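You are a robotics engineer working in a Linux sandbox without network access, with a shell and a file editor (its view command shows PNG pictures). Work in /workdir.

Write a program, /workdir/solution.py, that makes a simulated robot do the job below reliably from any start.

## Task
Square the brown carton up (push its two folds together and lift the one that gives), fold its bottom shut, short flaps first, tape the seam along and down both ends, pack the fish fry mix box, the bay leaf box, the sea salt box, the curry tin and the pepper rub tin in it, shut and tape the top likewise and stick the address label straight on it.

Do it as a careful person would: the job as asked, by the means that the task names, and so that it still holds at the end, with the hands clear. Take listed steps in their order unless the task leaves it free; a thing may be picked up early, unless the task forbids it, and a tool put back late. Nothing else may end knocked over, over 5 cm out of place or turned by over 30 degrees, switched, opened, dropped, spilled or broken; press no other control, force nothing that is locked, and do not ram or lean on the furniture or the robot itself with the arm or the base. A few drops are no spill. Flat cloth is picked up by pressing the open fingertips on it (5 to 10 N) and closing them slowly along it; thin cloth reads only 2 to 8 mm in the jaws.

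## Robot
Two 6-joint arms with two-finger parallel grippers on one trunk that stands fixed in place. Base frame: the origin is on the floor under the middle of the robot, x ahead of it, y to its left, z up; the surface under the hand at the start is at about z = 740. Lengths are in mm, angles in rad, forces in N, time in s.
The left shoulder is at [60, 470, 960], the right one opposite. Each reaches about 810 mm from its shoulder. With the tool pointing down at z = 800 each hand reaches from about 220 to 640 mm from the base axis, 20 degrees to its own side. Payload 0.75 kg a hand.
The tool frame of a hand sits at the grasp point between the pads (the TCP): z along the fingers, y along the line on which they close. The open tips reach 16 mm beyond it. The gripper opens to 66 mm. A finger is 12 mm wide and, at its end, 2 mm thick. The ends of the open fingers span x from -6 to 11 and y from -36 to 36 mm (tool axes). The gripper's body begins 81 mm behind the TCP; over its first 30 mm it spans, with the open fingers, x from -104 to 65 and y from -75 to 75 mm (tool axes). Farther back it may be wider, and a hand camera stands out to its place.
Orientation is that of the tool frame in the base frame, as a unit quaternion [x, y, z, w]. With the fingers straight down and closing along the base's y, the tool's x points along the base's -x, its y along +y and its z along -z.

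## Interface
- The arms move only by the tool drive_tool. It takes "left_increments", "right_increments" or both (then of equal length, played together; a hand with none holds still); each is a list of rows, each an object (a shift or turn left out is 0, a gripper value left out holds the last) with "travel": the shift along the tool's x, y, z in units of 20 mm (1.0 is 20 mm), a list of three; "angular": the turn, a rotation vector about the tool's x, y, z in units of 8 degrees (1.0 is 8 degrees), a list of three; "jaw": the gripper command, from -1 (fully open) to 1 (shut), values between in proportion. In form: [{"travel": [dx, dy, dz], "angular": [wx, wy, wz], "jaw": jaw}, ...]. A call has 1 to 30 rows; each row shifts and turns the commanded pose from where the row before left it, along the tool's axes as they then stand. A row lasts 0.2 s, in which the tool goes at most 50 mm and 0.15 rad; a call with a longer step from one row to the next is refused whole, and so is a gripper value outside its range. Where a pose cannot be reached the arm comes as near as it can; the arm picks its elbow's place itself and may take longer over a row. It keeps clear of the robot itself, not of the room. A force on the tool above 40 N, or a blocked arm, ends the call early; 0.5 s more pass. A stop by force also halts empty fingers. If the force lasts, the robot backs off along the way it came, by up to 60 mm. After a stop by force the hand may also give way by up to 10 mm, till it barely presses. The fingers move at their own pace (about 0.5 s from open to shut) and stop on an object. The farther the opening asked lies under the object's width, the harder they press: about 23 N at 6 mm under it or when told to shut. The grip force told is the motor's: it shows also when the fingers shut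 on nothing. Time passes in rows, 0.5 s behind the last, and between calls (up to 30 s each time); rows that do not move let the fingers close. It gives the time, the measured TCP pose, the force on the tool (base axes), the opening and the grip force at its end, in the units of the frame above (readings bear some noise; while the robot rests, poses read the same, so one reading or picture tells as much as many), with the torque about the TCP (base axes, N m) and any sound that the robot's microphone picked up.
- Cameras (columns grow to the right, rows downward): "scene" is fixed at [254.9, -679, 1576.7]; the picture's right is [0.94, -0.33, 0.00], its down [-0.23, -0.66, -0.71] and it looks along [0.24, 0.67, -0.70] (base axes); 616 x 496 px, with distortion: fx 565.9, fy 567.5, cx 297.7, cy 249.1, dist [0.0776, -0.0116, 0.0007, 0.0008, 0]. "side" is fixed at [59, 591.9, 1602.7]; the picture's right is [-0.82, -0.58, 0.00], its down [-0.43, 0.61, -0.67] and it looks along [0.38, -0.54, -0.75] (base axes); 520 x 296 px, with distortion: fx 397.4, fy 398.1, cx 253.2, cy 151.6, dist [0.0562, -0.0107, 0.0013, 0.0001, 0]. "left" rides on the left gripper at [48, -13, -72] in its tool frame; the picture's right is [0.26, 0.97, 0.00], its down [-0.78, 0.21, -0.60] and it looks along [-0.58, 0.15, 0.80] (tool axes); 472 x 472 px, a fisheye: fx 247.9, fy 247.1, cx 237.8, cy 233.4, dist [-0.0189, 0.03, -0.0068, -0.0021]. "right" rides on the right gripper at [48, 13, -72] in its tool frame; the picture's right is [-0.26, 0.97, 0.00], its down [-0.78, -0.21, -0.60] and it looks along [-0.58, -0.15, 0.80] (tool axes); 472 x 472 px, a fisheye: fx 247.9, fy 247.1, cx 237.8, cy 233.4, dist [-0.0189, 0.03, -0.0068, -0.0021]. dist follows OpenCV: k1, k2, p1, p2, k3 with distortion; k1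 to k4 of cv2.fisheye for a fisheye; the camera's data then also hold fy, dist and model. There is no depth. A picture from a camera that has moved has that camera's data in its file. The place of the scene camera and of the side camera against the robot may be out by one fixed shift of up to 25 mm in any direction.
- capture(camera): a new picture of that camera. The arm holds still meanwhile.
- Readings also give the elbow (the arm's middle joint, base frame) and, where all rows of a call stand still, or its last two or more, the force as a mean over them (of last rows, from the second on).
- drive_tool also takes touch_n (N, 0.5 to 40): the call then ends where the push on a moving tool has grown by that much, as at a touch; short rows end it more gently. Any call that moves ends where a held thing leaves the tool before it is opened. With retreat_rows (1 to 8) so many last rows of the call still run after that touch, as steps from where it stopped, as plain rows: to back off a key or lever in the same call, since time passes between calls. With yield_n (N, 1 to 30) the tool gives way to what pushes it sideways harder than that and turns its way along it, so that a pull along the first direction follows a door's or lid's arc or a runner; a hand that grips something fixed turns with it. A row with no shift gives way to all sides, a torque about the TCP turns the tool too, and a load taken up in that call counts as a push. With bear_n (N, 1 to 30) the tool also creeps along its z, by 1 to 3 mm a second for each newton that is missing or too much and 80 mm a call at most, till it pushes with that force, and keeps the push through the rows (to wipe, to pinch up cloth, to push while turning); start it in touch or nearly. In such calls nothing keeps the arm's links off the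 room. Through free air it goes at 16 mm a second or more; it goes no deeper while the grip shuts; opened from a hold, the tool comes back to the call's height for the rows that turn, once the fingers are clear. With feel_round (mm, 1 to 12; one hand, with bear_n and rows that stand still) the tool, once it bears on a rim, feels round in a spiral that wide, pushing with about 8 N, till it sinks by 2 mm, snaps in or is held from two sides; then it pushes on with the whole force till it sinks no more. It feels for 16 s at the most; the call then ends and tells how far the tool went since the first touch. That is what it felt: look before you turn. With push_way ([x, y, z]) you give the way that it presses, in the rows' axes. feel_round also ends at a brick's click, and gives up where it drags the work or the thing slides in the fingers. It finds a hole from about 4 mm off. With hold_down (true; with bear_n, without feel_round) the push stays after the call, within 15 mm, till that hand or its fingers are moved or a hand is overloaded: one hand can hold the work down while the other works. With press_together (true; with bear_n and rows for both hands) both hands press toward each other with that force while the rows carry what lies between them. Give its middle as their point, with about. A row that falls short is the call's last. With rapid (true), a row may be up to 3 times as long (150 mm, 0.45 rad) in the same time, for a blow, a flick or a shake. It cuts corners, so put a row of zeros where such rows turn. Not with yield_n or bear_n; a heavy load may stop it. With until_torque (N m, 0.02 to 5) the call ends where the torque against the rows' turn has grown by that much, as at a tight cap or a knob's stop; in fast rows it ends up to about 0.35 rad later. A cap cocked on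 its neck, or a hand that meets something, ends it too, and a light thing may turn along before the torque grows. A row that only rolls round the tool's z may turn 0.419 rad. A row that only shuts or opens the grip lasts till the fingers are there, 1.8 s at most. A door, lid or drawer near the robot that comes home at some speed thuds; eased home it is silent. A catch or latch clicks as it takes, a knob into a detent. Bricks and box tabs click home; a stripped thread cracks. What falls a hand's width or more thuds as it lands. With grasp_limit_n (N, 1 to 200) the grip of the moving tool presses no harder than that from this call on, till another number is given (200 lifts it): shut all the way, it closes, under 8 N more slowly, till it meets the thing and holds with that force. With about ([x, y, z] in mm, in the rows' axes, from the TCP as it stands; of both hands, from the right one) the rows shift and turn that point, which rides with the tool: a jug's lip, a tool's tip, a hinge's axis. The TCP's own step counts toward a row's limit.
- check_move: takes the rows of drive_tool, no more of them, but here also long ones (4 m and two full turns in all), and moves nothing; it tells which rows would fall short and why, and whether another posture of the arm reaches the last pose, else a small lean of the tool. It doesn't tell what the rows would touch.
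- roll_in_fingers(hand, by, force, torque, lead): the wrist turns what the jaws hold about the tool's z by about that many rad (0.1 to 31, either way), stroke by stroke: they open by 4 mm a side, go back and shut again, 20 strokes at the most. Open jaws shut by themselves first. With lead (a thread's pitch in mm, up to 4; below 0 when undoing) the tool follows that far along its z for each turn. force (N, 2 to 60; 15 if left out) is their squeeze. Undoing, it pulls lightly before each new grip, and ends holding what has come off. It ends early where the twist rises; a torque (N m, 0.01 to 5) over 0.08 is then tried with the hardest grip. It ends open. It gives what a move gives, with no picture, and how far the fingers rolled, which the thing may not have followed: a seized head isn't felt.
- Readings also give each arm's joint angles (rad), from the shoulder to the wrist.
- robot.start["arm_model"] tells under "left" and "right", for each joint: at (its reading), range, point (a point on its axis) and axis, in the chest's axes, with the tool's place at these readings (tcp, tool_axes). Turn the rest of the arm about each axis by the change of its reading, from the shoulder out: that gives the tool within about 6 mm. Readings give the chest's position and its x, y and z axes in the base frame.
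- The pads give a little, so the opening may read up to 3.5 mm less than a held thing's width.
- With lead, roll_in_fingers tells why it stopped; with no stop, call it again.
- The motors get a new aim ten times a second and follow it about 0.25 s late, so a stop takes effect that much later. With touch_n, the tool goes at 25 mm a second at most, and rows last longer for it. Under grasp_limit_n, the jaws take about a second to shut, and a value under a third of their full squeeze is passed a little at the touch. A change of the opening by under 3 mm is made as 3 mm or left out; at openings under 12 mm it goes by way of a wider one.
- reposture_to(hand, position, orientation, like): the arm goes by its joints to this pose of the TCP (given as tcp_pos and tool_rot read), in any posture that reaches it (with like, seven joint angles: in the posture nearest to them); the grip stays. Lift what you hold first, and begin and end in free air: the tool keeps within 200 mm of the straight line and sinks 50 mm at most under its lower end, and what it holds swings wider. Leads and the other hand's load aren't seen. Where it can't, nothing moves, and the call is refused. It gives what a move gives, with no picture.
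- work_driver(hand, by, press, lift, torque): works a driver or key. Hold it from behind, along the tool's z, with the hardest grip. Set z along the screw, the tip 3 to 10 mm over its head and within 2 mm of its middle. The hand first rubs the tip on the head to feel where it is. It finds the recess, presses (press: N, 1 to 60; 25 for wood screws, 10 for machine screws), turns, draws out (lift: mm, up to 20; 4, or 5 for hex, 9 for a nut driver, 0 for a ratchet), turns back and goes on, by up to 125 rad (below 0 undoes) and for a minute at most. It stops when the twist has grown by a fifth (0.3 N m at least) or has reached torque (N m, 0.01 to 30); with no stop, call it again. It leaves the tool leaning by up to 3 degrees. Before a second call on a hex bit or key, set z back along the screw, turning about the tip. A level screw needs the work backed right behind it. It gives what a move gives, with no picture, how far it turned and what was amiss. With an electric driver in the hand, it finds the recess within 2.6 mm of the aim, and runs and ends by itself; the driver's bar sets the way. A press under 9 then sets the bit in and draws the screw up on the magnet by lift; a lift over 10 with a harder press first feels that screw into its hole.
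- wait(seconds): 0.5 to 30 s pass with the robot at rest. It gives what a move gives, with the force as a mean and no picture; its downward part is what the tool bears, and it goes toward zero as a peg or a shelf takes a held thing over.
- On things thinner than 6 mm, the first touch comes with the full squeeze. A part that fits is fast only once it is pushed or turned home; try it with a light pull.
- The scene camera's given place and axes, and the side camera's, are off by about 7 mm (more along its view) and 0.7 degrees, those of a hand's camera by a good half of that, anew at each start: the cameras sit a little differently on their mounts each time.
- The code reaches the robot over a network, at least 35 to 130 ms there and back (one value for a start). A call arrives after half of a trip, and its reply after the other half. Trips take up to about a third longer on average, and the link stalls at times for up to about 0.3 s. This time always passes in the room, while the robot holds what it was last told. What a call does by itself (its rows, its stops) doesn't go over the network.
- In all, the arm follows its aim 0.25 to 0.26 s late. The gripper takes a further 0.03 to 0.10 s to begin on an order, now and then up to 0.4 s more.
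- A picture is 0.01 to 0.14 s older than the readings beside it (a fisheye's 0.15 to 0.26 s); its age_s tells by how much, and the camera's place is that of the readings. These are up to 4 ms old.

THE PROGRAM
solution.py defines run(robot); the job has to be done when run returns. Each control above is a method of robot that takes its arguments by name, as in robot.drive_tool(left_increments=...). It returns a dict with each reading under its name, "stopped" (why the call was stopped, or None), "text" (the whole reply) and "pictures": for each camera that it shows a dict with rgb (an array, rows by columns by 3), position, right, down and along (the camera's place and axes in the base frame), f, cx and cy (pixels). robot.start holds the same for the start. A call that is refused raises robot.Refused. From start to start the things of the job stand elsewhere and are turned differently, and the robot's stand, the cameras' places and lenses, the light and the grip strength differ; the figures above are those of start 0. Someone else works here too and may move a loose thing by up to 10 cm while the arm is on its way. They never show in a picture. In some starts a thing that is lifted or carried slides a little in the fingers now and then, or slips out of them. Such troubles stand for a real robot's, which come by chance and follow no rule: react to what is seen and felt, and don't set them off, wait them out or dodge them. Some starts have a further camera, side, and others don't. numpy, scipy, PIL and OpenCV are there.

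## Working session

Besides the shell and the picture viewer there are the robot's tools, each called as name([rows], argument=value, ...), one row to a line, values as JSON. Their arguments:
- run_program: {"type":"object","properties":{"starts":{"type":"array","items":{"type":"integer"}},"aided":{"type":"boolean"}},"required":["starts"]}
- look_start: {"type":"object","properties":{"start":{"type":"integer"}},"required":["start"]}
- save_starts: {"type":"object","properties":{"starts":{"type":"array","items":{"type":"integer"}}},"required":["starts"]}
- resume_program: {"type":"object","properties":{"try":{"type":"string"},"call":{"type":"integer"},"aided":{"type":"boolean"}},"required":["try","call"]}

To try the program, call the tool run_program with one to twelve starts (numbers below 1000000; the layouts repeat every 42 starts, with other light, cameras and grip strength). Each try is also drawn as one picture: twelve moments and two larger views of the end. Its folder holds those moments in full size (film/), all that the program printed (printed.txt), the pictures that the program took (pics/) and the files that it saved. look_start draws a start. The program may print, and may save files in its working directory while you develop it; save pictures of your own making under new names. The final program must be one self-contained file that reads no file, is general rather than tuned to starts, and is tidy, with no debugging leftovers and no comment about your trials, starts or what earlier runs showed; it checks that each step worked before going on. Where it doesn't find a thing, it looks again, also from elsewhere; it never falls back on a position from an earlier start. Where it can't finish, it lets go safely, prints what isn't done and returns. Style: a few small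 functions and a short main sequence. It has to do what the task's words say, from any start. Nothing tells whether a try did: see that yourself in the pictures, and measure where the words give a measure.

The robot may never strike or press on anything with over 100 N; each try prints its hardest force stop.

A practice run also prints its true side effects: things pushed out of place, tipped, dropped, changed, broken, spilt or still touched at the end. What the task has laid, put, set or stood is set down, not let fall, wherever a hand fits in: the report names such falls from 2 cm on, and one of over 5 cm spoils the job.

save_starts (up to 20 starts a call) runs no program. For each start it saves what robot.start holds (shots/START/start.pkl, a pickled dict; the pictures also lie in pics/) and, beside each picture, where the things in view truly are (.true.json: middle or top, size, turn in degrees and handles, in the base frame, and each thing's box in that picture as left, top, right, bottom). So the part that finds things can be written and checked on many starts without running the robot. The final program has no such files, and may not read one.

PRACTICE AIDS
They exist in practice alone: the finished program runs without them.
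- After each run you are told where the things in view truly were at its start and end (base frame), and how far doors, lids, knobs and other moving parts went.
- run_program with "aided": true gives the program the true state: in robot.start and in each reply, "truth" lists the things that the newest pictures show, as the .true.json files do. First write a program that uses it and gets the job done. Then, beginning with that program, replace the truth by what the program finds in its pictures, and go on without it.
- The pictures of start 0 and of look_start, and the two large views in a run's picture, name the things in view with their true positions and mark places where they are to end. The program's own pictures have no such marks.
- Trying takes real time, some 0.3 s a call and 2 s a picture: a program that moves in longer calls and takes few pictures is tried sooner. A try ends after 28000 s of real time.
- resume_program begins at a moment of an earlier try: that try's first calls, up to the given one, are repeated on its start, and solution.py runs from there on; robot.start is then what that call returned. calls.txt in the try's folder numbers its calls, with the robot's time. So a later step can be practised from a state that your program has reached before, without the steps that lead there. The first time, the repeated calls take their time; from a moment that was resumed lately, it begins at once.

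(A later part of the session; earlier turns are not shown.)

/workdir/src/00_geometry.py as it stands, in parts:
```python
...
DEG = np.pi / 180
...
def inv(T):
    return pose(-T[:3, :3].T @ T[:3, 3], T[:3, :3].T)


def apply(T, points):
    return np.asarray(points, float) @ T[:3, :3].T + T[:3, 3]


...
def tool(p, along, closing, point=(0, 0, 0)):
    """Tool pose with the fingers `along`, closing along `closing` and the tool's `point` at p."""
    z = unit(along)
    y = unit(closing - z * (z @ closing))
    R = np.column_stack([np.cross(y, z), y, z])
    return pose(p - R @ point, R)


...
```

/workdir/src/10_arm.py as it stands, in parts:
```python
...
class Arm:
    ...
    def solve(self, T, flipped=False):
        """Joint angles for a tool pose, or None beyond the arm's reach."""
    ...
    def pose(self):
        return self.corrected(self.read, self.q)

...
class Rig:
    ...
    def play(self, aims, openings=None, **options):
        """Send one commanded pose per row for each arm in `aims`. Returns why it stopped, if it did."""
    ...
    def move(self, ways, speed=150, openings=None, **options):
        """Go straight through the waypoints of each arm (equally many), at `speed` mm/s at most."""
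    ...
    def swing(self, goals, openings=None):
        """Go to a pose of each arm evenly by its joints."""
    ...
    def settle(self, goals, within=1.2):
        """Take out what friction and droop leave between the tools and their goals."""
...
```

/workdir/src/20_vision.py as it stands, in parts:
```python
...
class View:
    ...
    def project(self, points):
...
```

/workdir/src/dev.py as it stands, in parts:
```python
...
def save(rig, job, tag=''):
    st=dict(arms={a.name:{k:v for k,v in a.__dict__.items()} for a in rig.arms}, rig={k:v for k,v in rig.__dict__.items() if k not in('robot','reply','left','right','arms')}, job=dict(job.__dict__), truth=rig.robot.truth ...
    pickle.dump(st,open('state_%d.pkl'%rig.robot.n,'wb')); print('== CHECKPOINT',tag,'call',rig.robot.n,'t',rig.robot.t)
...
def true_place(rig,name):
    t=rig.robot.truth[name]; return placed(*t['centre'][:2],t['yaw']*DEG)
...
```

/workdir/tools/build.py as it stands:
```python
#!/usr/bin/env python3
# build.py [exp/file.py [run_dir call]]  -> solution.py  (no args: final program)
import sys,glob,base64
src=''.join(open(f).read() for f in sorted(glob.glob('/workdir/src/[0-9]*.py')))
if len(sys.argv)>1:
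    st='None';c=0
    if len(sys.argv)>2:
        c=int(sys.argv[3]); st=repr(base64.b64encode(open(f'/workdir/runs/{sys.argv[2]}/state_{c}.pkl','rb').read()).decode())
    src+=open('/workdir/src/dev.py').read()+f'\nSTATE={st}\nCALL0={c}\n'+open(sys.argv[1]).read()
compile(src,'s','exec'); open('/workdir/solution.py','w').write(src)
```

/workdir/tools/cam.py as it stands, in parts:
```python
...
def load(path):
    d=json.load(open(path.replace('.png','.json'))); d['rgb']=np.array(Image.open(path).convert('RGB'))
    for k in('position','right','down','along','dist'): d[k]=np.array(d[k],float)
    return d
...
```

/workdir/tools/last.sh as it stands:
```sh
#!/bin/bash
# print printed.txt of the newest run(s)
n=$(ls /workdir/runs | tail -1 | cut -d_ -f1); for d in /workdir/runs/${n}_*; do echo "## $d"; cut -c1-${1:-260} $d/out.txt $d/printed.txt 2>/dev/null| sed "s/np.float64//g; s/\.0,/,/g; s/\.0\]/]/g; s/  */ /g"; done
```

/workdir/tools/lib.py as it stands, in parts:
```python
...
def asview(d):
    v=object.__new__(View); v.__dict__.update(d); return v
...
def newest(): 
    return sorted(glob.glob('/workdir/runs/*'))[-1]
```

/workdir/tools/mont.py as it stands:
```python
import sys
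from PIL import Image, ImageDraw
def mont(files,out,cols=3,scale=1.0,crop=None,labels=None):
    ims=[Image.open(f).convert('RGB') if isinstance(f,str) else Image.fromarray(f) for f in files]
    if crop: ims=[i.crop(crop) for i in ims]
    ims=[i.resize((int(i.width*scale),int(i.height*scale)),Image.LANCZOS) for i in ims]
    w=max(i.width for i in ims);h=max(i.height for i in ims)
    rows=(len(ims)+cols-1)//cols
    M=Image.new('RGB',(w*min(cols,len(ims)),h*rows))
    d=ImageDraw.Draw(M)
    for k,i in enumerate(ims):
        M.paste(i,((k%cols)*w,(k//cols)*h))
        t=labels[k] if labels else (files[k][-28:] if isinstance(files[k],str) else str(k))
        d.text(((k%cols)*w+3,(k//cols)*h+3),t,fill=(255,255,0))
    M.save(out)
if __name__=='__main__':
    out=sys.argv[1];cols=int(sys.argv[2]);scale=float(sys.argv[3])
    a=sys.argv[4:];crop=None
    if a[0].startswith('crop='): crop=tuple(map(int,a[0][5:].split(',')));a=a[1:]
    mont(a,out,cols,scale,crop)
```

resume_program(try="006_start27", call=39, aided=true)

```text
start 27: the program ran to its end; ended at 84 s after 44 calls; force stops 0; side effects: parcel left is still touched; picture: runs/030_start27/film.png
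truly, at the start (base frame, mm): brown carton middle [395.0, -45.0, 742.0], turned -90.0 degrees; fish fry mix box middle [375.0, 275.0, 772.0], turned 135.0 degrees; brown carton inside top [350.0, -45.0, 828.0], turned -90.0 degrees; bay leaf box middle [482.0, 306.0, 767.0], turned 135.0 degrees; sea salt box middle [483.0, 446.0, 769.0], turned 135.0 degrees; curry tin middle [412.0, 383.0, 772.0], turned 132.0 degrees; pepper rub tin middle [554.0, 368.0, 772.0], turned 132.0 degrees; address label middle [639.0, -430.0, 815.0], turned -90.0 degrees; brown carton front bottom flap middle [301.0, -45.0, 742.0], turned to 0.0 degrees (shut 90.0, open 0.0); brown carton left bottom flap middle [305.0, -10.0, 749.0], turned to 0.0 degrees (shut 90.0, open 0.0); brown carton left wall middle [395.0, -10.0, 749.0], turned to 2.0 degrees (shut 90.0, open 0.0); brown carton back bottom flap middle [301.0, -215.0, 752.0], turned to 0.0 degrees (shut 90.0, open 0.0); brown carton back wall middle [395.0, -215.0, 752.0], turned to 178.0 degrees (shut 90.0, open 0.0); seasoning board middle [445.0, 339.0, 746.0], turned 132.0 degrees; brown carton left top flap middle [485.0, -10.0, 749.0], turned to 0.0 degrees (shut 90.0, open 0.0); brown carton front top flap middle [489.0, -45.0, 742.0], turned to 0.0 degrees (shut 90.0, open 0.0)
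truly, at the end (base frame, mm): brown carton middle [396.0, -50.0, 742.0], turned -91.0 degrees; fish fry mix box middle [375.0, 275.0, 772.0], turned 135.0 degrees; brown carton inside top [352.0, -50.0, 828.0], turned -91.0 degrees; bay leaf box middle [482.0, 306.0, 767.0], turned 135.0 degrees; sea salt box middle [483.0, 446.0, 769.0], turned 135.0 degrees; curry tin middle [412.0, 383.0, 772.0], turned 132.0 degrees; pepper rub tin middle [554.0, 368.0, 772.0], turned 132.0 degrees; address label middle [639.0, -430.0, 815.0], turned -90.0 degrees; brown carton right wall middle [394.0, -255.0, 745.0], turned to 2.0 degrees (shut 90.0, open 0.0); brown carton left wall middle [397.0, -15.0, 749.0], turned to 2.0 degrees (shut 90.0, open 0.0); brown carton back wall middle [394.0, -220.0, 752.0], turned to 178.0 degrees (shut 90.0, open 0.0); brown carton right bottom flap middle [304.0, -254.0, 745.0], turned to -0.0 degrees (shut 90.0, open 0.0); brown carton right top flap middle [484.0, -256.0, 745.0], turned to -0.0 degrees (shut 90.0, open 0.0); brown carton left top flap middle [487.0, -16.0, 749.0], turned to 0.0 degrees (shut 90.0, open 0.0); brown carton left bottom flap middle [307.0, -14.0, 749.0], turned to 0.0 degrees (shut 90.0, open 0.0); brown carton back bottom flap middle [301.0, -219.0, 752.0], turned to 0.0 degrees (shut 90.0, open 0.0)
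truly, parts that move: brown carton front bottom flap turns from 90 (shut) to 0 (open) degrees: 0 at the start, 0 to 0 on the way, 0 at the end; brown carton left bottom flap turns from 90 (shut) to 0 (open) degrees: 0 at the start, 0 to 0 on the way, 0 at the end; brown carton left wall turns from 90 (shut) to 0 (open) degrees: 2 at the start, 2 to 2 on the way, 2 at the end; brown carton back bottom flap turns from 90 (shut) to 0 (open) degrees: 0 at the start, 0 to 0 on the way, 0 at the end; brown carton back wall turns from 90 (shut) to 0 (open) degrees: 178 at the start, 178 to 178 on the way, 178 at the end; brown carton left top flap turns from 90 (shut) to 0 (open) degrees: 0 at the start, 0 to 0 on the way, 0 at the end; brown carton front top flap turns from 90 (shut) to 0 (open) degrees: 0 at the start, 0 to 0 on the way, 0 at the end; brown carton back top flap turns from 90 (shut) to 0 (open) degrees: 0 at the start, 0 to 0 on the way, 0 at the end
```

```bash
cd /workdir; tools/last.sh; cat > /tmp/g.py <<'E'
exec(open('/workdir/tools/lib.py').read())
V,F=pickle.load(open(newest()+'/v.pkl','rb'))
rows=[]
for k in eval(sys.argv[1]):
    r=[]
    for d in V[k]:
        v=asview(d); c=v.project(apply(v.tool,(0,0,16))).astype(int)
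        im=cv2.resize(v.rgb[c[1]-40:c[1]+30,c[0]-50:c[0]+50],None,fx=4,fy=4,interpolation=cv2.INTER_CUBIC); r.append((255*(im/255.)**(1/1.6)).astype(np.uint8))
    rows.append(np.vstack(r))
n=len(rows)//2
Image.fromarray(np.vstack([np.hstack(rows[:n]),np.hstack(rows[n:])])).save('/workdir/v/a.png')
E
python3 /tmp/g.py "[0,1,2,3,5,7,8,10]"
```

```text
## /workdir/runs/030_start27
 [42] STOPPED stopped in row 8 (left hand): the force on the tool changed by as much as w
42 touch [-129. 6.5 5. ] [295.7 2.5 25.5] [-0. 1. 2.] [0. 1. 1.] 2.0 [395, -45, 742] 0 752.0 0
 [43] STOPPED stopped in row 7 (right hand): the force on the tool changed by as much as 
43 touch [-129. 6.4 5.1] [292.7 0.6 7.4] [-0. 0. 1.] [-1. 2. -1.] 2.0 [395, -45, 742] 0 752.0 0
44 [-128.5 7.3 5.3] [292.6 1.8 7.6] [-2. 1. 3.] [-1. 1. 4.] 2.0 [395, -45, 742] 0 752.0 0
51 at [-128.5 7.4 5.1] [296.7 -0.1 9.4] [-1. 2. 3.] [ 4. 2. -3.] 2.0 [395, -45, 742] 0 752.0 745.0
54 [-128.3 7.8 5.1] [286.5 -2.8 9.2] [-6. 7. 5.] [-0. -1. -2.] 2.0 [395, -41, 742] 0 752.0 745.0
57 [-127.2 8.6 5.1] [283.8 -3.1 9.3] [-6. 8. 4.] [-4. -3. -1.] 2.0 [395, -39, 742] 0 751.0 744.0
58 [-127. 9.5 5. ] [283.9 -1.1 9.2] [-8. 11. 5.] [-4. -7. 0.] 2.0 [396, -39, 742] 0 751.0 745.0
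59 [-126.7 10.5 5. ] [283.9 1.8 9.6] [-8. 15. 10.] [ -5. -10. 1.] 2.0 [396, -39, 742] 0 751.0 745.0
60 [-126.8 12.5 4.9] [284. 3.7 9.5] [-10. 17. 12.] [ -6. -14. 3.] 2.0 [398, -39, 742] 0 751.0 745.0
63 [-126.8 12.8 4.9] [284. 3.5 9.5] [-11. 17. 10.] [ -5. -13. -2.] 2.0 [398, -39, 742] 0 752.0 745.0
66 [-126.7 13. 4.9] [284. 2.2 9.5] [-10. 17. 11.] [ 0. -13. -6.] 2.0 [398, -39, 742] 0 751.0 745.0
69 [-126.8 13.3 4.9] [283.9 1.9 10.8] [-9. 16. 10.] [ 1. -14. -6.] 2.0 [398, -39, 742] 0 752.0 745.0
72 [-117.6 8.9 5.2] [263. -5.8 17.6] [-4. 7. 5.] [-1. -0. -5.] 2.0 [396, -49, 742] 0 752.0 745.0
75 [-116.6 8.3 5.1] [262.6 -6.2 19.8] [-4. 6. 5.] [-1. -0. -4.] 2.0 [396, -50, 742] 0 752.0 745.0
78 [-116.4 8.5 5.1] [262.7 -5.8 22.9] [-5. 5. 4.] [ 1. 0. -5.] 2.0 [396, -50, 742] 0 752.0 745.0
81 [-116.2 8.5 5.1] [262.6 -5.9 25.7] [-4. 5. 4.] [-0. -0. -5.] 2.0 [396, -50, 742] 0 752.0 745.0
== CHECKPOINT end call 83 t 83.5
```

View /workdir/v/a.png

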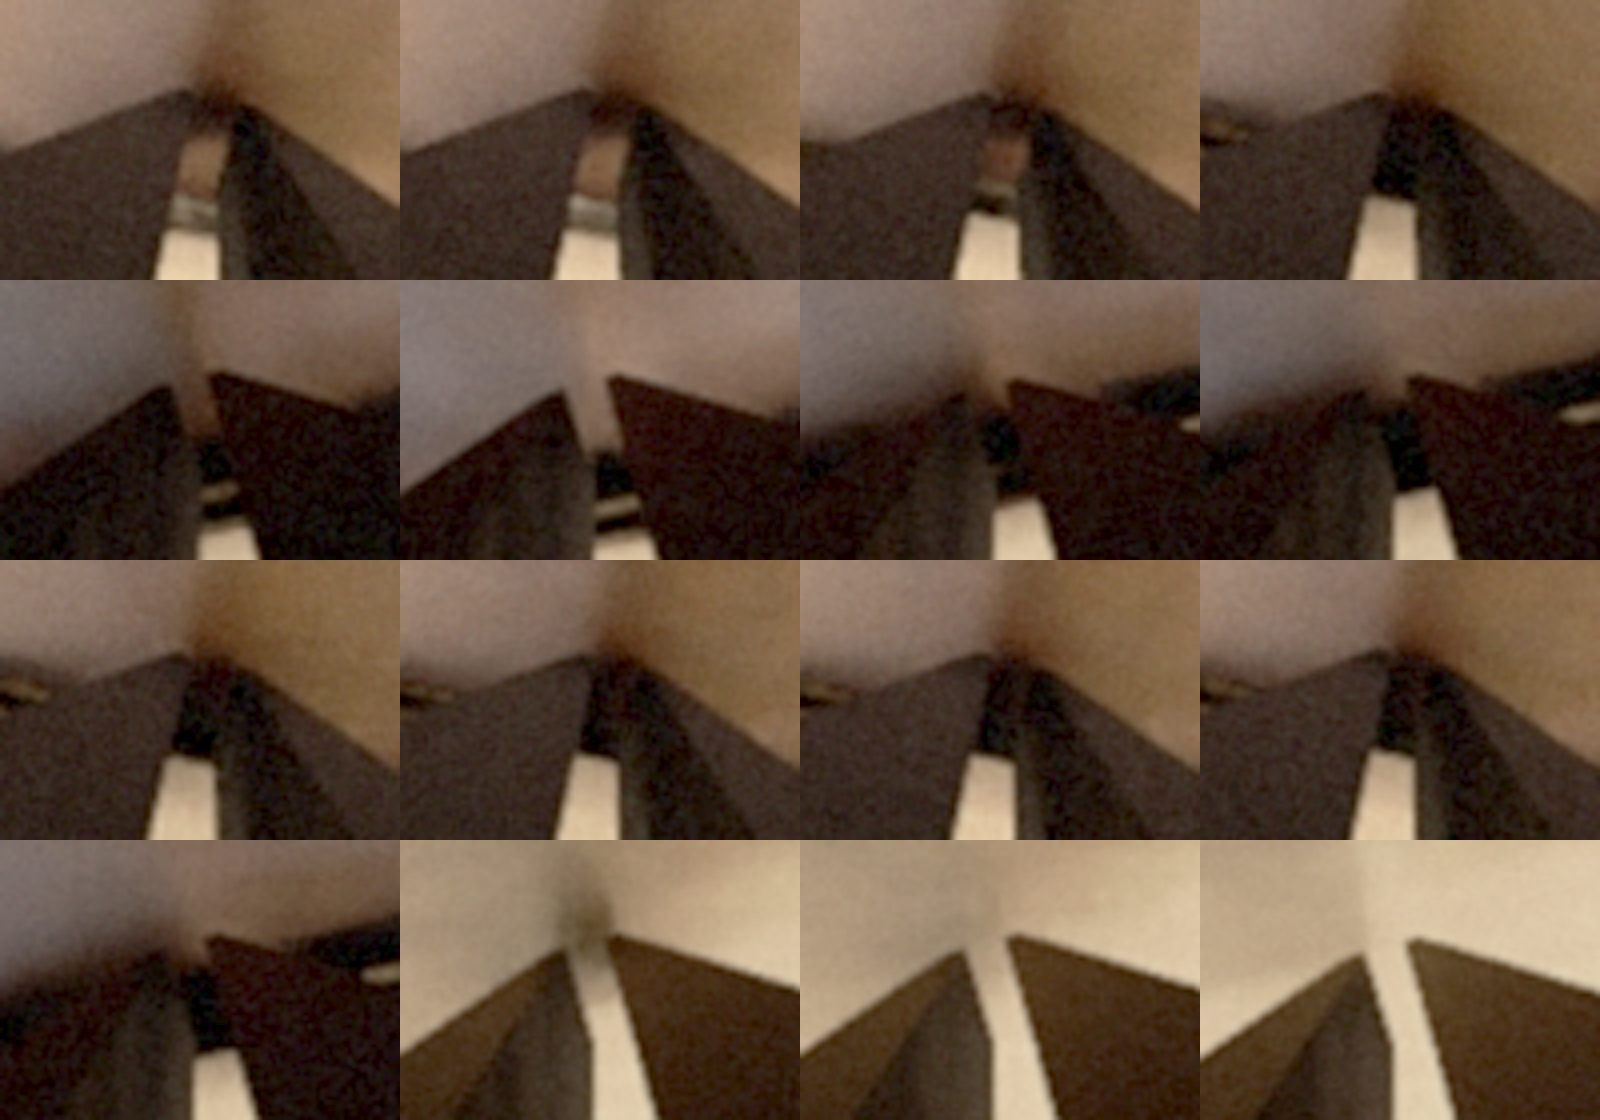

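```bash
cd /workdir; cat > exp/sq15.py <<'E'
TIP=(-3,0,16)
def fold_hand(F,s,a,z,lean,b=0):
    return F@tool(np.array([a,b,z]),(s*np.sin(lean*DEG),0,-np.cos(lean*DEG)),s*Y,TIP)
def experiment(rig,job):
    L,R=rig.arms; F0=F=job.flat
    def tip(a): return apply(inv(F0)@a.pose,TIP)
    def show(t=''):
        T=rig.robot.now; c=rig.robot.truth.get('brown carton',{}); g=lambda n:apply(inv(F0),T['brown carton '+n]['centre']).round() if 'brown carton '+n in T else None
        print(rig.robot.n,t,tip(L),tip(R),L.force.round(),R.force.round(),T.get('brown carton left wall',{}).get('now'),g('left wall'),g('back wall'),g('right wall'))
    def step(l,r,n=2,t=None):
        rig.play({a:[pose(F[:3,:3]@np.array(d,float))@a.aim]*n for a,d in((L,l),(R,r))})
        if t: show(t)
    rig.swing({L:fold_hand(F,1,-128,100,21),R:fold_hand(F,-1,298,100,24)})
    for op,zr in((4,9.5),(66,9.5),(66,11.5),(4,7.5)):
        print('---',op,zr); F=true_place(rig,'brown carton')
        rig.move({L:fold_hand(F,1,-128,30,21),R:fold_hand(F,-1,304,30,24)},openings={L:op,R:op})
        for a,T in((L,fold_hand(F,1,-128,-15,21)),(R,fold_hand(F,-1,304,-15,24))):
            rig.move({a:T},speed=20,touch_n=8)
        step((0,0,-4),(0,0,-3),t='down')
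        g={R:fold_hand(F,-1,296,zr,24)}
        rig.move(g,speed=40); rig.settle(g,0.6)
        step((3,0,0),(-12,0,-1)); step((6,0,0),(-12,0,0)); step((6,0,0),(-12,0,0),t='sq')
        step((0,0,0),(0,14,0),t='b+'); step((0,0,0),(0,-28,0),t='b-'); step((0,0,0),(0,14,0),t='b0')
        step((0,0,0),(0,0,12),t='up'); step((0,0,0),(0,0,10),t='up')
        step((0,0,0),(0,0,-15)); step((-15,0,0),(40,0,0))
        rig.move({L:fold_hand(F,1,-132,40,21),R:fold_hand(F,-1,304,40,24)}); show('off')
E
python3 tools/build.py exp/sq15.py 006_start27 39
```

```text
(no output)
```

resume_program(try="006_start27", call=39, aided=true)

```text
start 27: the program ran to its end; ended at 149 s after 81 calls; force stops 0; side effects: none; picture: runs/031_start27/film.png
truly, at the start (base frame, mm): brown carton middle [395.0, -45.0, 742.0], turned -90.0 degrees; fish fry mix box middle [375.0, 275.0, 772.0], turned 135.0 degrees; brown carton inside top [350.0, -45.0, 828.0], turned -90.0 degrees; bay leaf box middle [482.0, 306.0, 767.0], turned 135.0 degrees; sea salt box middle [483.0, 446.0, 769.0], turned 135.0 degrees; curry tin middle [412.0, 383.0, 772.0], turned 132.0 degrees; pepper rub tin middle [554.0, 368.0, 772.0], turned 132.0 degrees; address label middle [639.0, -430.0, 815.0], turned -90.0 degrees; brown carton front bottom flap middle [301.0, -45.0, 742.0], turned to 0.0 degrees (shut 90.0, open 0.0); brown carton left bottom flap middle [305.0, -10.0, 749.0], turned to 0.0 degrees (shut 90.0, open 0.0); brown carton left wall middle [395.0, -10.0, 749.0], turned to 2.0 degrees (shut 90.0, open 0.0); brown carton back bottom flap middle [301.0, -215.0, 752.0], turned to 0.0 degrees (shut 90.0, open 0.0); brown carton back wall middle [395.0, -215.0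, 752.0], turned to 178.0 degrees (shut 90.0, open 0.0); seasoning board middle [445.0, 339.0, 746.0], turned 132.0 degrees; brown carton left top flap middle [485.0, -10.0, 749.0], turned to 0.0 degrees (shut 90.0, open 0.0); brown carton front top flap middle [489.0, -45.0, 742.0], turned to 0.0 degrees (shut 90.0, open 0.0)
truly, at the end (base frame, mm): brown carton middle [416.0, -36.0, 742.0], turned -91.0 degrees; fish fry mix box middle [375.0, 275.0, 772.0], turned 135.0 degrees; brown carton inside top [371.0, -35.0, 828.0], turned -91.0 degrees; bay leaf box middle [482.0, 306.0, 767.0], turned 135.0 degrees; sea salt box middle [483.0, 446.0, 769.0], turned 135.0 degrees; curry tin middle [412.0, 383.0, 772.0], turned 132.0 degrees; pepper rub tin middle [554.0, 368.0, 772.0], turned 132.0 degrees; address label middle [639.0, -430.0, 815.0], turned -90.0 degrees; brown carton left wall middle [416.0, -1.0, 749.0], turned to 2.0 degrees (shut 90.0, open 0.0); red tape gun middle [408.0, -460.0, 769.0], turned 1.0 degrees; brown carton right wall middle [411.0, -241.0, 745.0], turned to 2.0 degrees (shut 90.0, open 0.0); brown carton left bottom flap middle [327.0, 1.0, 749.0], turned to 0.0 degrees (shut 90.0, open 0.0); brown carton left top flap middle [506.0, -3.0, 749.0], turned to 0.0 degrees (shut 90.0, open 0.0); brown carton right top flap middle [501.0, -243.0, 745.0], turned to 0.0 degrees (shut 90.0, open 0.0); brown carton right bottom flap middle [321.0, -239.0, 745.0], turned to 0.0 degrees (shut 90.0, open 0.0); brown carton back wall middle [412.0, -206.0, 752.0], turned to 178.0 degrees (shut 90.0, open 0.0)
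truly, parts that move: brown carton front bottom flap turns from 90 (shut) to 0 (open) degrees: 0 at the start, 0 to 0.1 on the way, 0.1 at the end; brown carton left bottom flap turns from 90 (shut) to 0 (open) degrees: 0 at the start, 0 to 0 on the way, 0 at the end; brown carton left wall turns from 90 (shut) to 0 (open) degrees: 2 at the start, 2 to 8.3 on the way, 2 at the end; brown carton back bottom flap turns from 90 (shut) to 0 (open) degrees: 0 at the start, 0 to 0.1 on the way, 0.1 at the end; brown carton back wall turns from 90 (shut) to 0 (open) degrees: 178 at the start, 171.7 to 178 on the way, 178 at the end; brown carton left top flap turns from 90 (shut) to 0 (open) degrees: 0 at the start, 0 to 0 on the way, 0 at the end; brown carton front top flap turns from 90 (shut) to 0 (open) degrees: 0 at the start, 0 to 0 on the way, 0 at the end; brown carton back top flap turns from 90 (shut) to 0 (open) degrees: 0 at the start, 0 to 0.1 on the way, 0.1 at the end
```

```bash
cd /workdir; tools/last.sh | grep -v STOPPED
```

```text
## /workdir/runs/031_start27
--- 4 9.5
44 down [-126.6 8.5 5.2] [294.9 2.8 6.2] [-2. 1. 2.] [-3. 2. 3.] 2.0 [-34. 2. 9.] [171. 2. 12.] None
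52 sq [-125.4 13. 4.8] [285.3 7.6 10.5] [-11. 18. 11.] [ -6. -14. 2.] 2.0 [-39. 5. 9.] [166. 4. 11.] None
53 b+ [-125.6 13.4 4.9] [284.9 23.1 11.5] [-10. 17. 11.] [ -8. -14. 2.] 2.2 [-39. 8. 9.] [166. 14. 12.] None
54 b- [-125.5 13.9 4.9] [284.3 -2.4 7.8] [-9. 16. 11.] [ 8. -13. -4.] 2.0 [-39. 4. 9.] [166. -1. 11.] None
55 b0 [-125.8 14.1 4.7] [284.3 7.6 11.3] [-9. 16. 12.] [ -6. -14. 3.] 3.1 [-39. 6. 11.] [166. 6. 15.] None
56 up [-125.8 14.2 4.7] [284.1 4.4 16.1] [-8. 16. 11.] [ -2. -13. -7.] 4.8 [-40. 6. 13.] [165. 4. 20.] None
57 up [-125.8 14.3 4.8] [283.1 4.4 26.6] [-9. 16. 11.] [ -0. -10. -6.] 8.3 [-40. 6. 18.] [164. 4. 30.] None
60 off [-133. 5.2 34.3] [306.8 -1. 37.6] [ 6. -6. -4.] [ 1. 0. -5.] 2.0 [-38. 6. 9.] [167. 5. 12.] None
--- 66 9.5
64 down [-130.7 7.7 5.6] [299.8 5.3 8.8] [-3. 3. 4.] [-1. 1. 2.] 2.0 [-38. 6. 9.] [167. 5. 12.] None
72 sq [-130.2 11.1 5. ] [280.8 13.2 8. ] [-11. 18. 14.] [ -6. -16. 4.] 2.0 [-43. 8. 9.] [162. 5. 11.] None
73 b+ [-130.6 11.5 4.8] [280.2 27. 8.3] [-11. 18. 14.] [ -9. -16. 6.] 2.0 [-44. 9. 9.] [161. 8. 11.] None
74 b- [-130.5 11.8 5. ] [281. 5.7 8.1] [-8. 17. 12.] [ 8. -13. 0.] 2.0 [-44. 9. 9.] [161. 8. 11.] None
75 b0 [-130.6 12.1 4.9] [280. 11.5 8.6] [-11. 19. 14.] [ -9. -17. 6.] 2.0 [-44. 10. 9.] [161. 9. 11.] None
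76 up [-130.6 12.2 4.9] [280.2 9. 12.3] [-11. 19. 14.] [ -1. -13. -7.] 3.3 [-44. 9. 11.] [161. 7. 16.] None
77 up [-130.5 12.1 4.9] [279.2 9. 22.6] [-10. 18. 15.] [ -2. -13. -5.] 7.0 [-44. 9. 16.] [160. 7. 26.] None
80 off [-134.6 4.6 33. ] [300.5 6.6 39.8] [ 7. -5. -5.] [ 5. 1. -6.] 2.0 [-42. 9. 9.] [163. 10. 12.] None
--- 66 11.5
84 down [-132.9 9.7 5.3] [297.7 7.5 6.8] [0. 0. 3.] [-3. 1. 3.] 2.0 [-42. 9. 9.] [163. 10. 12.] None
92 sq [-131.3 15.5 5.1] [271.8 15. 14.9] [-8. 15. 10.] [-10. -13. 10.] 2.0 [-44. 13. 10.] [161. 12. 11.] None
93 b+ [-133.2 18.2 5. ] [269. 27.2 15.5] [-7. 14. 10.] [-12. -13. 10.] 2.0 [-46. 17. 9.] [159. 21. 11.] None
94 b- [-129. 17.3 5.3] [257.2 6. 12.6] [-4. 9. 7.] [ 7. -1. 1.] 2.0 [-42. 19. 14.] [163. 17. 10.] None
95 b0 [-127.2 16.1 5.4] [254.5 11.9 14. ] [-3. 8. 5.] [-6. -2. 2.] 2.0 [-41. 18. 13.] [164. 17. 10.] None
96 up [-126.9 16. 5.4] [255.2 8.5 17.9] [-3. 7. 6.] [-1. -1. -6.] 2.0 [-40. 18. 13.] [165. 17. 10.] None
97 up [-126.7 15.9 5.4] [254.8 9.4 28.5] [-3. 7. 6.] [ 0. -1. -6.] 2.0 [-40. 18. 13.] [165. 17. 10.] None
100 off [-137.8 6.6 33.4] [297.3 10.5 39.6] [ 6. -5. -4.] [ 6. 1. -4.] 2.0 [-39. 18. 9.] [166. 17. 12.] None
--- 4 7.5
104 down [-130.5 16.7 5.4] [298.3 16.9 7.2] [-2. 1. 3.] [0. 1. 4.] 2.0 [-39. 18. 9.] [166. 17. 12.] None
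112 sq [-130.3 22.8 4.8] [280.6 26.4 7.6] [-10. 17. 11.] [ -7. -15. 7.] 2.0 [-43. 22. 9.] [161. 17. 11.] None
113 b+ [-130.4 23.2 4.8] [280.7 40.7 7.7] [-10. 16. 10.] [ -8. -15. 7.] 2.0 [-44. 22. 9.] [161. 17. 11.] None
114 b- [-130.7 25.1 4.9] [279.9 19.8 8. ] [-6. 14. 9.] [ 7. -12. 4.] 2.0 [-44. 23. 9.] [161. 16. 11.] None
115 b0 [-130.8 25.5 4.9] [279.8 26.8 7.7] [-9. 14. 10.] [ -8. -16. 8.] 2.0 [-44. 24. 9.] [161. 16. 11.] None
116 up [-130.8 25.5 4.9] [279.9 22.6 9.1] [-7. 14. 10.] [ 1. -12. -6.] 2.4 [-44. 24. 10.] [161. 16. 13.] None
117 up [-130.8 25.5 4.9] [279.3 22.9 19.6] [-7. 13. 10.] [ 2. -11. -7.] 6.0 [-45. 24. 15.] [160. 16. 23.] None
120 off [-135.1 16.8 32.1] [299.9 14.5 35.6] [ 4. -4. -5.] [ 4. 1. -5.] 2.0 [-43. 23. 9.] [162. 19. 12.] None
== CHECKPOINT end call 120 t 149.2
```

```bash
cd /workdir; for r in 012 013 014 015 016 017 019; do d=$(ls -d runs/${r}_*); echo "#### $d"; sed -n '/^CALL0/,$p' $d/solution.py | grep -E "hand\(|pt=|CALL0" | head -7 | cut -c1-190; cat $d/out.txt $d/printed.txt 2>/dev/null | grep -v STOPPED | sed "s/np.float64//g; s/  */ /g" | cut -c1-130 | awk 'NR%4==0' | head -7; done
```

```text
#### runs/012_start27
CALL0=39
        pt=(4,0,16) if mode=='blade' else (-3,0,16)
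        def hand(s,a,z,lean):
        print(mode,L.solve(hand(1,-132,0,ll)),R.solve(hand(-1,302,0,lr)))
        rig.swing({L:hand(1,-132,150,ll),R:hand(-1,302,150,lr)},openings={L:op,R:op})
        g={L:hand(1,-128,16,ll),R:hand(-1,299,18,lr)}
        rig.move({L:hand(1,-128,zl+(0 if mode=='blade' else 3),ll)}); rig.settle({R:hand(-1,299,zr,lr)}); tell(rig,'down')
 [-123. 1. 290.7 2.3] [-8. 12. 8.] [-7. -6. 4.] 2.0 0
 [-119. 1.2 294. 13.1] [-10. 22. 13.] [ -2. -16. -6.] 2.0 1
blade [ 0.6 0.7 1.7 1.1 0.6 -0.3] [-0. 0.6 2.1 1.1 0.8 -1. ]
 [-111.3 11.2 273.4 40.1] [-6. 5. 3.] [ 4. -0. -6.] 2.0 0
 [-95.8 11.5 256.9 52.4] [-6. 7. 4.] [ 0. -0. -5.] 2.0 0
 [-80.2 12.3 241.1 64.1] [-7. 7. 3.] [-0. -0. -5.] 2.0 0
 [-115.4 12.6 284.2 9.1] [-7. 5. 4.] [-6. -2. 3.] 2.0 0
#### runs/013_start27
CALL0=39
    def hand(s,a,z,lean):
    print(L.solve(hand(1,-132,0,18)),R.solve(hand(-1,302,0,18)))
    rig.swing({L:hand(1,-130,150,18),R:hand(-1,300,150,18)})
    g={L:hand(1,-128,14,18),R:hand(-1,298,14,18)}
        rig.move({a:hand(a.side,aa,-15,18)},speed=20,touch_n=8); z0[a]=tip(a)[2]; print('touch',tip(a))
        g={L:hand(1,-124,z0[L]+zl,18),R:hand(-1,294,z0[R]+zr,18)}
== CHECKPOINT touched call 47 t 64.5
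 [-113.9 2.2 10.2] [286.1 -2.7 10.5] [-7. 8. 2.] [-4. -3. 0.] 2.0 0
 [-103.3 4.1 10.3] [273.3 -3.2 13.9] [-6. 8. 2.] [-5. -2. 0.] 2.0 0
 [-91.8 4. 10.6] [262.4 -3.3 16.8] [-5. 8. 3.] [-6. -3. 1.] 2.0 0
 [-120.5 2.3 8.9] [284.3 -1.1 7.9] [-11. 12. 21.] [-6. -2. 2.] 2.0 0
 [-113.1 8.2 8.9] [275.7 -0.9 10.2] [-10. 14. 23.] [-4. -3. 1.] 2.0 0
 [-111. 11.2 8.9] [277.1 0.9 11.4] [-12. 21. 25.] [ -7. -12. 1.] 2.0 0
#### runs/014_start27
CALL0=47
    def hand(arm,a,z,lean,b=0):
    rig.move({L:hand(L,-130,60,18),R:hand(R,298,60,18)},openings={L:0})
    rig.move({L:hand(L,-126,20,34),R:hand(R,298,20,18)})
    rig.move({L:hand(L,-126,-15,34)},speed=20,touch_n=8); step((0,0,-2),(0,0,0))
        g={R:hand(R,296,zr,18)}
 [-123.8 1.4 2.4] [277.1 -1.2 9.7] [-5. 4. 3.] [-5. -4. 2.] 2.0 1
 [-114.8 2.2 1.6] [265.8 -1.2 11.6] [-5. 6. 3.] [-6. -4. 2.] 2.0 1
 [-102.9 3.2 1.3] [253.3 -1.2 14.6] [-6. 8. 4.] [-6. -5. 1.] 2.0 1
 [-93. 3.8 1.5] [241.5 -1.2 17.2] [-5. 7. 4.] [-6. -3. 2.] 2.0 1
 [-86.9 4.6 1.6] [237.3 -4.5 21.1] [-4. 7. 2.] [-1. -1. -4.] 2.0 1
== CHECKPOINT end call 79 t 96.0
#### runs/015_start27
CALL0=39
 [44] left hand out of reach, approached as far as the arm can: row 1 (row 1: the arm would meet the robot's body; short by 29.0 m
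[47] [ 28.9 -139.3 61.2] C [395.0, -45.0, 742.0] -90.0 0 BW=178 LW=2 | L [245 -71 815] [0 1 4] 0 R [ 302 -343 769] [0 1 4] 0
== CHECKPOINT pinned call 56 t 77.0
[60] [ 32.3 -128.7 61.7][278.8 -95.5 25.4] C [395.0, -45.0, 742.0] -90.0 0 BW=178 LW=2 | L [256 -74 815] [0 3 4] 0 R [ 298 -330 78
[64] [ 32.3 -128.7 61.6][269.6 -97.2 53.1] C [395.0, -45.0, 742.0] -90.0 0 BW=178 LW=2 | L [256 -74 815] [0 2 4] 0 R [ 297 -321 80
#### runs/016_start27
CALL0=39
down cam-robot 0 760:190 820:180 860:- 900:- 950:400* 1000:400* 1050:400* 1120:400*
down closeX -350 760:240 820:210 860:130 900:- 950:- 1000:- 1050:- 1120:-
fwd45 -150 760:330 820:330 860:- 900:- 950:- 1000:- 1050:- 1120:-
fwd camup 0 760:520* 820:390 860:350 900:300 950:- 1000:- 1050:- 1120:-
fwd closeZ- -350 760:390 820:390 860:350 900:280 950:- 1000:- 1050:- 1120:-
left45 -150 760:240 820:220 860:- 900:- 950:- 1000:- 1050:- 1120:-
#### runs/017_start27
CALL0=39
 [44] left hand out of reach, approached as far as the arm can: row 1 (row 1: the arm would meet the robot's body; short by 16.0 m
[47] [ -8.5 -137. 25.1] C [395.0, -45.0, 742.0] -90.0 0 BW=178 LW=2 | L [248 -36 780] [-1 4 3] 0 R [ 300 -344 754] [ 0 -1 1] 0
[53] [ -6.8 -108.8 67.5] C [395.0, -45.0, 742.0] -90.0 0 BW=178 LW=2 | L [276 -38 821] [-1 -1 -5] 0 R [ 300 -344 754] [-1 -2 0] 0
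[58] [ -3.3 -107.5 68.6][280. -95.7 -0.5] C [399.0, -40.0, 742.0] -91.0 0 BW=178 LW=2 | L [277 -41 823] [ 1 -5 -2] 0 R [ 298 -332 
[62] [ -3. -107.6 69.1][274.6 -97.3 24. ] C [400.0, -39.0, 742.0] -92.0 0 BW=178 LW=2 | L [277 -41 823] [ 1 -4 -1] 0 R [ 296 -326 
[66] [ -3. -107.6 70. ][263.5 -99.7 51.8] C [400.0, -39.0, 742.0] -92.0 0 BW=178 LW=2 | L [277 -42 824] [ 2 -4 -3] 0 R [ 294 -315 
#### runs/019_start27
CALL0=45
[59] [ -27.4 -128.2 6. ][294.5 -94.1 -0.3] C [419.0, -32.0, 742.0] -86.0 0 BW=178 LW=2 | L [276 -13 761] [-2 6 7] 0 R [ 346 -340 7
[63] [ -27.6 -128.1 5.9][286.5 -93.2 0.6] C [419.0, -32.0, 742.0] -86.0 0 BW=177 LW=2 | L [276 -12 761] [-2 6 9] 0 R [ 346 -331 75
[67] [ -27.7 -127.8 9.3][285.2 -90.5 27.9] C [419.0, -31.0, 749.0] -86.0 2 BBF=-2 BW=175 FBF=-3 LBF=4 LW=4 RBF=2 | L [276 -12 764]
== CHECKPOINT end call 73 t 94.2
```

```bash
cd /workdir
cat > exp/sq16.py <<'E'
TIP=(11,0,16)
def fold_hand(F,s,a,z,lean,b=0):
    return F@tool(np.array([a,b,z]),(s*np.sin(lean*DEG),0,-np.cos(lean*DEG)),-s*Y,TIP)
def experiment(rig,job):
    L,R=rig.arms; F=job.flat
    def tip(a): return apply(inv(F)@a.pose,TIP)
    def show(t=''):
        T=rig.robot.now; c=rig.robot.truth.get('brown carton',{}); g=lambda n:T['brown carton '+n]['centre'][2]-740 if 'brown carton '+n in T else None
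        print(' ',t,tip(L)[::2],tip(R)[::2],L.force.round(),R.force.round(),T.get('brown carton left wall',{}).get('now'),g('left wall'),g('back wall'))
    def step(l,r,n=2,t=None):
        rig.play({a:[pose(F[:3,:3]@np.array(d,float))@a.aim]*n for a,d in((L,l),(R,r))})
        if t: show(t)
    g={L:fold_hand(F,1,-128,100,21),R:fold_hand(F,-1,298,100,21)}
    print([a.solve(T) for a,T in g.items()])
    rig.swing(g,openings={L:0,R:0})
    for ll,lr,dz in((20,21,0),(20,21,2),(20,21,4),(20,21,6),(17,21,4),(14,21,4),(24,21,4),(28,21,4),(24,21,0)):
        print('---',ll,lr,dz,rig.robot.n); F=true_place(rig,'brown carton')
        rig.move({L:fold_hand(F,1,-126,25,ll),R:fold_hand(F,-1,298,25,lr)})
        for a,T in((L,fold_hand(F,1,-126,-15,ll)),(R,fold_hand(F,-1,298,-15,lr))):
            rig.move({a:T},speed=20,touch_n=8)
        step((0,0,-4),(0,0,-3),t='down')
        if dz:
            g={R:fold_hand(F,-1,296,tip(R)[2]+dz,lr)}
            rig.move(g,speed=40); rig.settle(g,0.6)
        step((3,0,0),(-12,0,-1)); step((6,0,0),(-12,0,0)); step((6,0,0),(-12,0,0),t='sq')
        step((0,0,0),(0,0,12)); step((0,0,0),(0,0,14),t='up')
        step((0,0,0),(0,0,-20)); step((-15,0,0),(40,0,0))
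        rig.move({L:fold_hand(F,1,-132,40,ll),R:fold_hand(F,-1,304,40,lr)})
E
python3 tools/build.py exp/sq16.py 006_start27 39
```

```text
(no output)
```

resume_program(try="006_start27", call=39, aided=true)

```text
start 27: the program ran to its end; ended at 207 s after 140 calls; force stops 0; side effects: none; picture: runs/032_start27/film.png
truly, at the start (base frame, mm): brown carton middle [395.0, -45.0, 742.0], turned -90.0 degrees; fish fry mix box middle [375.0, 275.0, 772.0], turned 135.0 degrees; brown carton inside top [350.0, -45.0, 828.0], turned -90.0 degrees; bay leaf box middle [482.0, 306.0, 767.0], turned 135.0 degrees; sea salt box middle [483.0, 446.0, 769.0], turned 135.0 degrees; curry tin middle [412.0, 383.0, 772.0], turned 132.0 degrees; pepper rub tin middle [554.0, 368.0, 772.0], turned 132.0 degrees; address label middle [639.0, -430.0, 815.0], turned -90.0 degrees; brown carton front bottom flap middle [301.0, -45.0, 742.0], turned to 0.0 degrees (shut 90.0, open 0.0); brown carton left bottom flap middle [305.0, -10.0, 749.0], turned to 0.0 degrees (shut 90.0, open 0.0); brown carton left wall middle [395.0, -10.0, 749.0], turned to 2.0 degrees (shut 90.0, open 0.0); brown carton back bottom flap middle [301.0, -215.0, 752.0], turned to 0.0 degrees (shut 90.0, open 0.0); brown carton back wall middle [395.0, -215.0, 752.0], turned to 178.0 degrees (shut 90.0, open 0.0); seasoning board middle [445.0, 339.0, 746.0], turned 132.0 degrees; brown carton left top flap middle [485.0, -10.0, 749.0], turned to 0.0 degrees (shut 90.0, open 0.0); brown carton front top flap middle [489.0, -45.0, 742.0], turned to 0.0 degrees (shut 90.0, open 0.0)
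truly, at the end (base frame, mm): brown carton middle [401.0, -94.0, 742.0], turned -92.0 degrees; fish fry mix box middle [375.0, 275.0, 772.0], turned 135.0 degrees; brown carton inside top [357.0, -93.0, 828.0], turned -92.0 degrees; bay leaf box middle [482.0, 306.0, 767.0], turned 135.0 degrees; sea salt box middle [483.0, 446.0, 769.0], turned 135.0 degrees; curry tin middle [412.0, 383.0, 772.0], turned 132.0 degrees; pepper rub tin middle [554.0, 368.0, 772.0], turned 132.0 degrees; address label middle [639.0, -430.0, 815.0], turned -90.0 degrees; red tape gun middle [412.0, -457.0, 769.0], turned -1.0 degrees; brown carton right wall middle [394.0, -299.0, 745.0], turned to 2.0 degrees (shut 90.0, open 0.0); brown carton left wall middle [403.0, -59.0, 749.0], turned to 2.0 degrees (shut 90.0, open 0.0); brown carton right top flap middle [484.0, -303.0, 745.0], turned to -0.0 degrees (shut 90.0, open 0.0); brown carton back wall middle [395.0, -264.0, 752.0], turned to 178.0 degrees (shut 90.0, open 0.0); brown carton right bottom flap middle [304.0, -296.0, 745.0], turned to -0.0 degrees (shut 90.0, open 0.0); brown carton left bottom flap middle [313.0, -56.0, 749.0], turned to 0.0 degrees (shut 90.0, open 0.0); brown carton left top flap middle [493.0, -63.0, 749.0], turned to 0.0 degrees (shut 90.0, open 0.0)
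truly, parts that move: brown carton front bottom flap turns from 90 (shut) to 0 (open) degrees: 0 at the start, 0 to 0 on the way, 0 at the end; brown carton left bottom flap turns from 90 (shut) to 0 (open) degrees: 0 at the start, 0 to 0 on the way, 0 at the end; brown carton left wall turns from 90 (shut) to 0 (open) degrees: 2 at the start, 2 to 4.5 on the way, 2 at the end; brown carton back bottom flap turns from 90 (shut) to 0 (open) degrees: 0 at the start, 0 to 0 on the way, 0 at the end; brown carton back wall turns from 90 (shut) to 0 (open) degrees: 178 at the start, 175.5 to 178 on the way, 178 at the end; brown carton left top flap turns from 90 (shut) to 0 (open) degrees: 0 at the start, 0 to 0 on the way, 0 at the end; brown carton front top flap turns from 90 (shut) to 0 (open) degrees: 0 at the start, 0 to 0 on the way, 0 at the end; brown carton back top flap turns from 90 (shut) to 0 (open) degrees: 0 at the start, 0 to 0 on the way, 0 at the end
```

```bash
cd /workdir; tools/last.sh | grep -v "STOPPED stopped in row . (.* hand): the force on the tool changed"
```

```text
## /workdir/runs/032_start27
[array([0.7, 0.5, 1.6, 0.4, 0.8, 2.1]), array([0.1, 0.2, 2.1, 0.5, 0.8, 1.3])]
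--- 20 21 0 40
 down [-129.1 5.4] [291.1 9.7] [-2. 1. 3.] [-2. 2. 2.] 2.0 9.0 12.0
 sq [-130. 5.] [278.3 6.7] [-6. 14. 9.] [ -7. -13. 4.] 2.0 11.0 11.0
 up [-129.8 5. ] [277.3 25.8] [-5. 14. 8.] [ 0. -10. -6.] 4.5 15.0 26.0
--- 20 21 2 52
 down [-124.6 5.6] [301.7 7.5] [-1. -0. 4.] [-1. 1. 1.] 2.0 9.0 12.0
 sq [-126.1 5.1] [281.7 10.1] [-9. 15. 9.] [ -7. -14. 3.] 2.0 9.0 12.0
 up [-113.2 5.2] [260.4 32.1] [-5. 6. 4.] [ 0. 0. -4.] 2.0 9.0 12.0
--- 20 21 4 66
 down [-127.4 5.6] [294.7 11.4] [-2. 2. 3.] [-5. 0. 3.] 2.0 9.0 12.0
 sq [-116.4 5.4] [259.9 20.9] [-5. 6. 4.] [-6. -2. 2.] 2.0 9.0 12.0
 up [-116. 5.4] [260.3 40.5] [-5. 6. 5.] [-1. -0. -6.] 2.0 9.0 12.0
--- 20 21 6 83
 down [-126.9 5.6] [295.9 17.1] [-2. 1. 4.] [1. 2. 1.] 2.0 9.0 12.0
 sq [-114.4 5.6] [260.2 25.7] [-5. 6. 4.] [-5. -2. 2.] 2.0 9.0 12.0
 up [-114. 5.6] [260.5 44.3] [-5. 6. 4.] [-2. 0. -6.] 2.0 9.0 12.0
--- 17 21 4 100
 down [-127.5 4.8] [297.1 21.2] [-2. 1. 3.] [-3. 1. 2.] 2.0 9.0 12.0
 sq [-117.9 4.9] [260.1 30. ] [-6. 8. 4.] [-6. -1. 2.] 2.0 9.0 12.0
 up [-117.6 4.9] [260. 49.] [-5. 8. 2.] [-0. -1. -5.] 2.0 9.0 12.0
--- 14 21 4 117
 down [-127.1 4.2] [298.6 24.4] [-2. 1. 2.] [1. 1. 1.] 2.0 9.0 12.0
 sq [-115.5 4.1] [260.6 31.3] [-7. 8. 5.] [-6. -2. 4.] 2.0 9.0 12.0
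 up [-115.2 4.1] [260.8 50.6] [-6. 7. 3.] [-1. -1. -6.] 2.0 9.0 12.0
--- 24 21 4 134
 down [-122.8 6.7] [296.8 26.3] [-3. 2. 4.] [3. 1. 0.] 2.0 9.0 12.0
 sq [-111.4 6.5] [261.2 32.3] [-6. 6. 4.] [-4. -1. 2.] 2.0 9.0 12.0
 up [-111.2 6.5] [260.8 52.8] [-5. 6. 4.] [-1. -0. -4.] 2.0 9.0 12.0
--- 28 21 4 151
 down [-124.1 7.5] [295.5 30.6] [-2. 3. 4.] [2. 2. 1.] 2.0 9.0 12.0
 sq [-113.1 7.4] [262.3 35.6] [-6. 7. 3.] [-5. -2. -0.] 2.0 9.0 12.0
 up [-112.6 7.4] [261.9 56.7] [-5. 6. 4.] [-1. -1. -6.] 2.0 9.0 12.0
--- 24 21 0 167
 down [-126.9 6.9] [294.3 31.9] [-1. 2. 3.] [-3. 1. 3.] 2.0 9.0 12.0
 sq [-114.5 6.7] [261.9 30.6] [-6. 8. 4.] [-7. -1. 4.] 2.0 9.0 12.0
 up [-114.2 6.7] [262.1 49.5] [-5. 6. 2.] [-1. -0. -6.] 2.0 9.0 12.0
== CHECKPOINT end call 179 t 207.3
```

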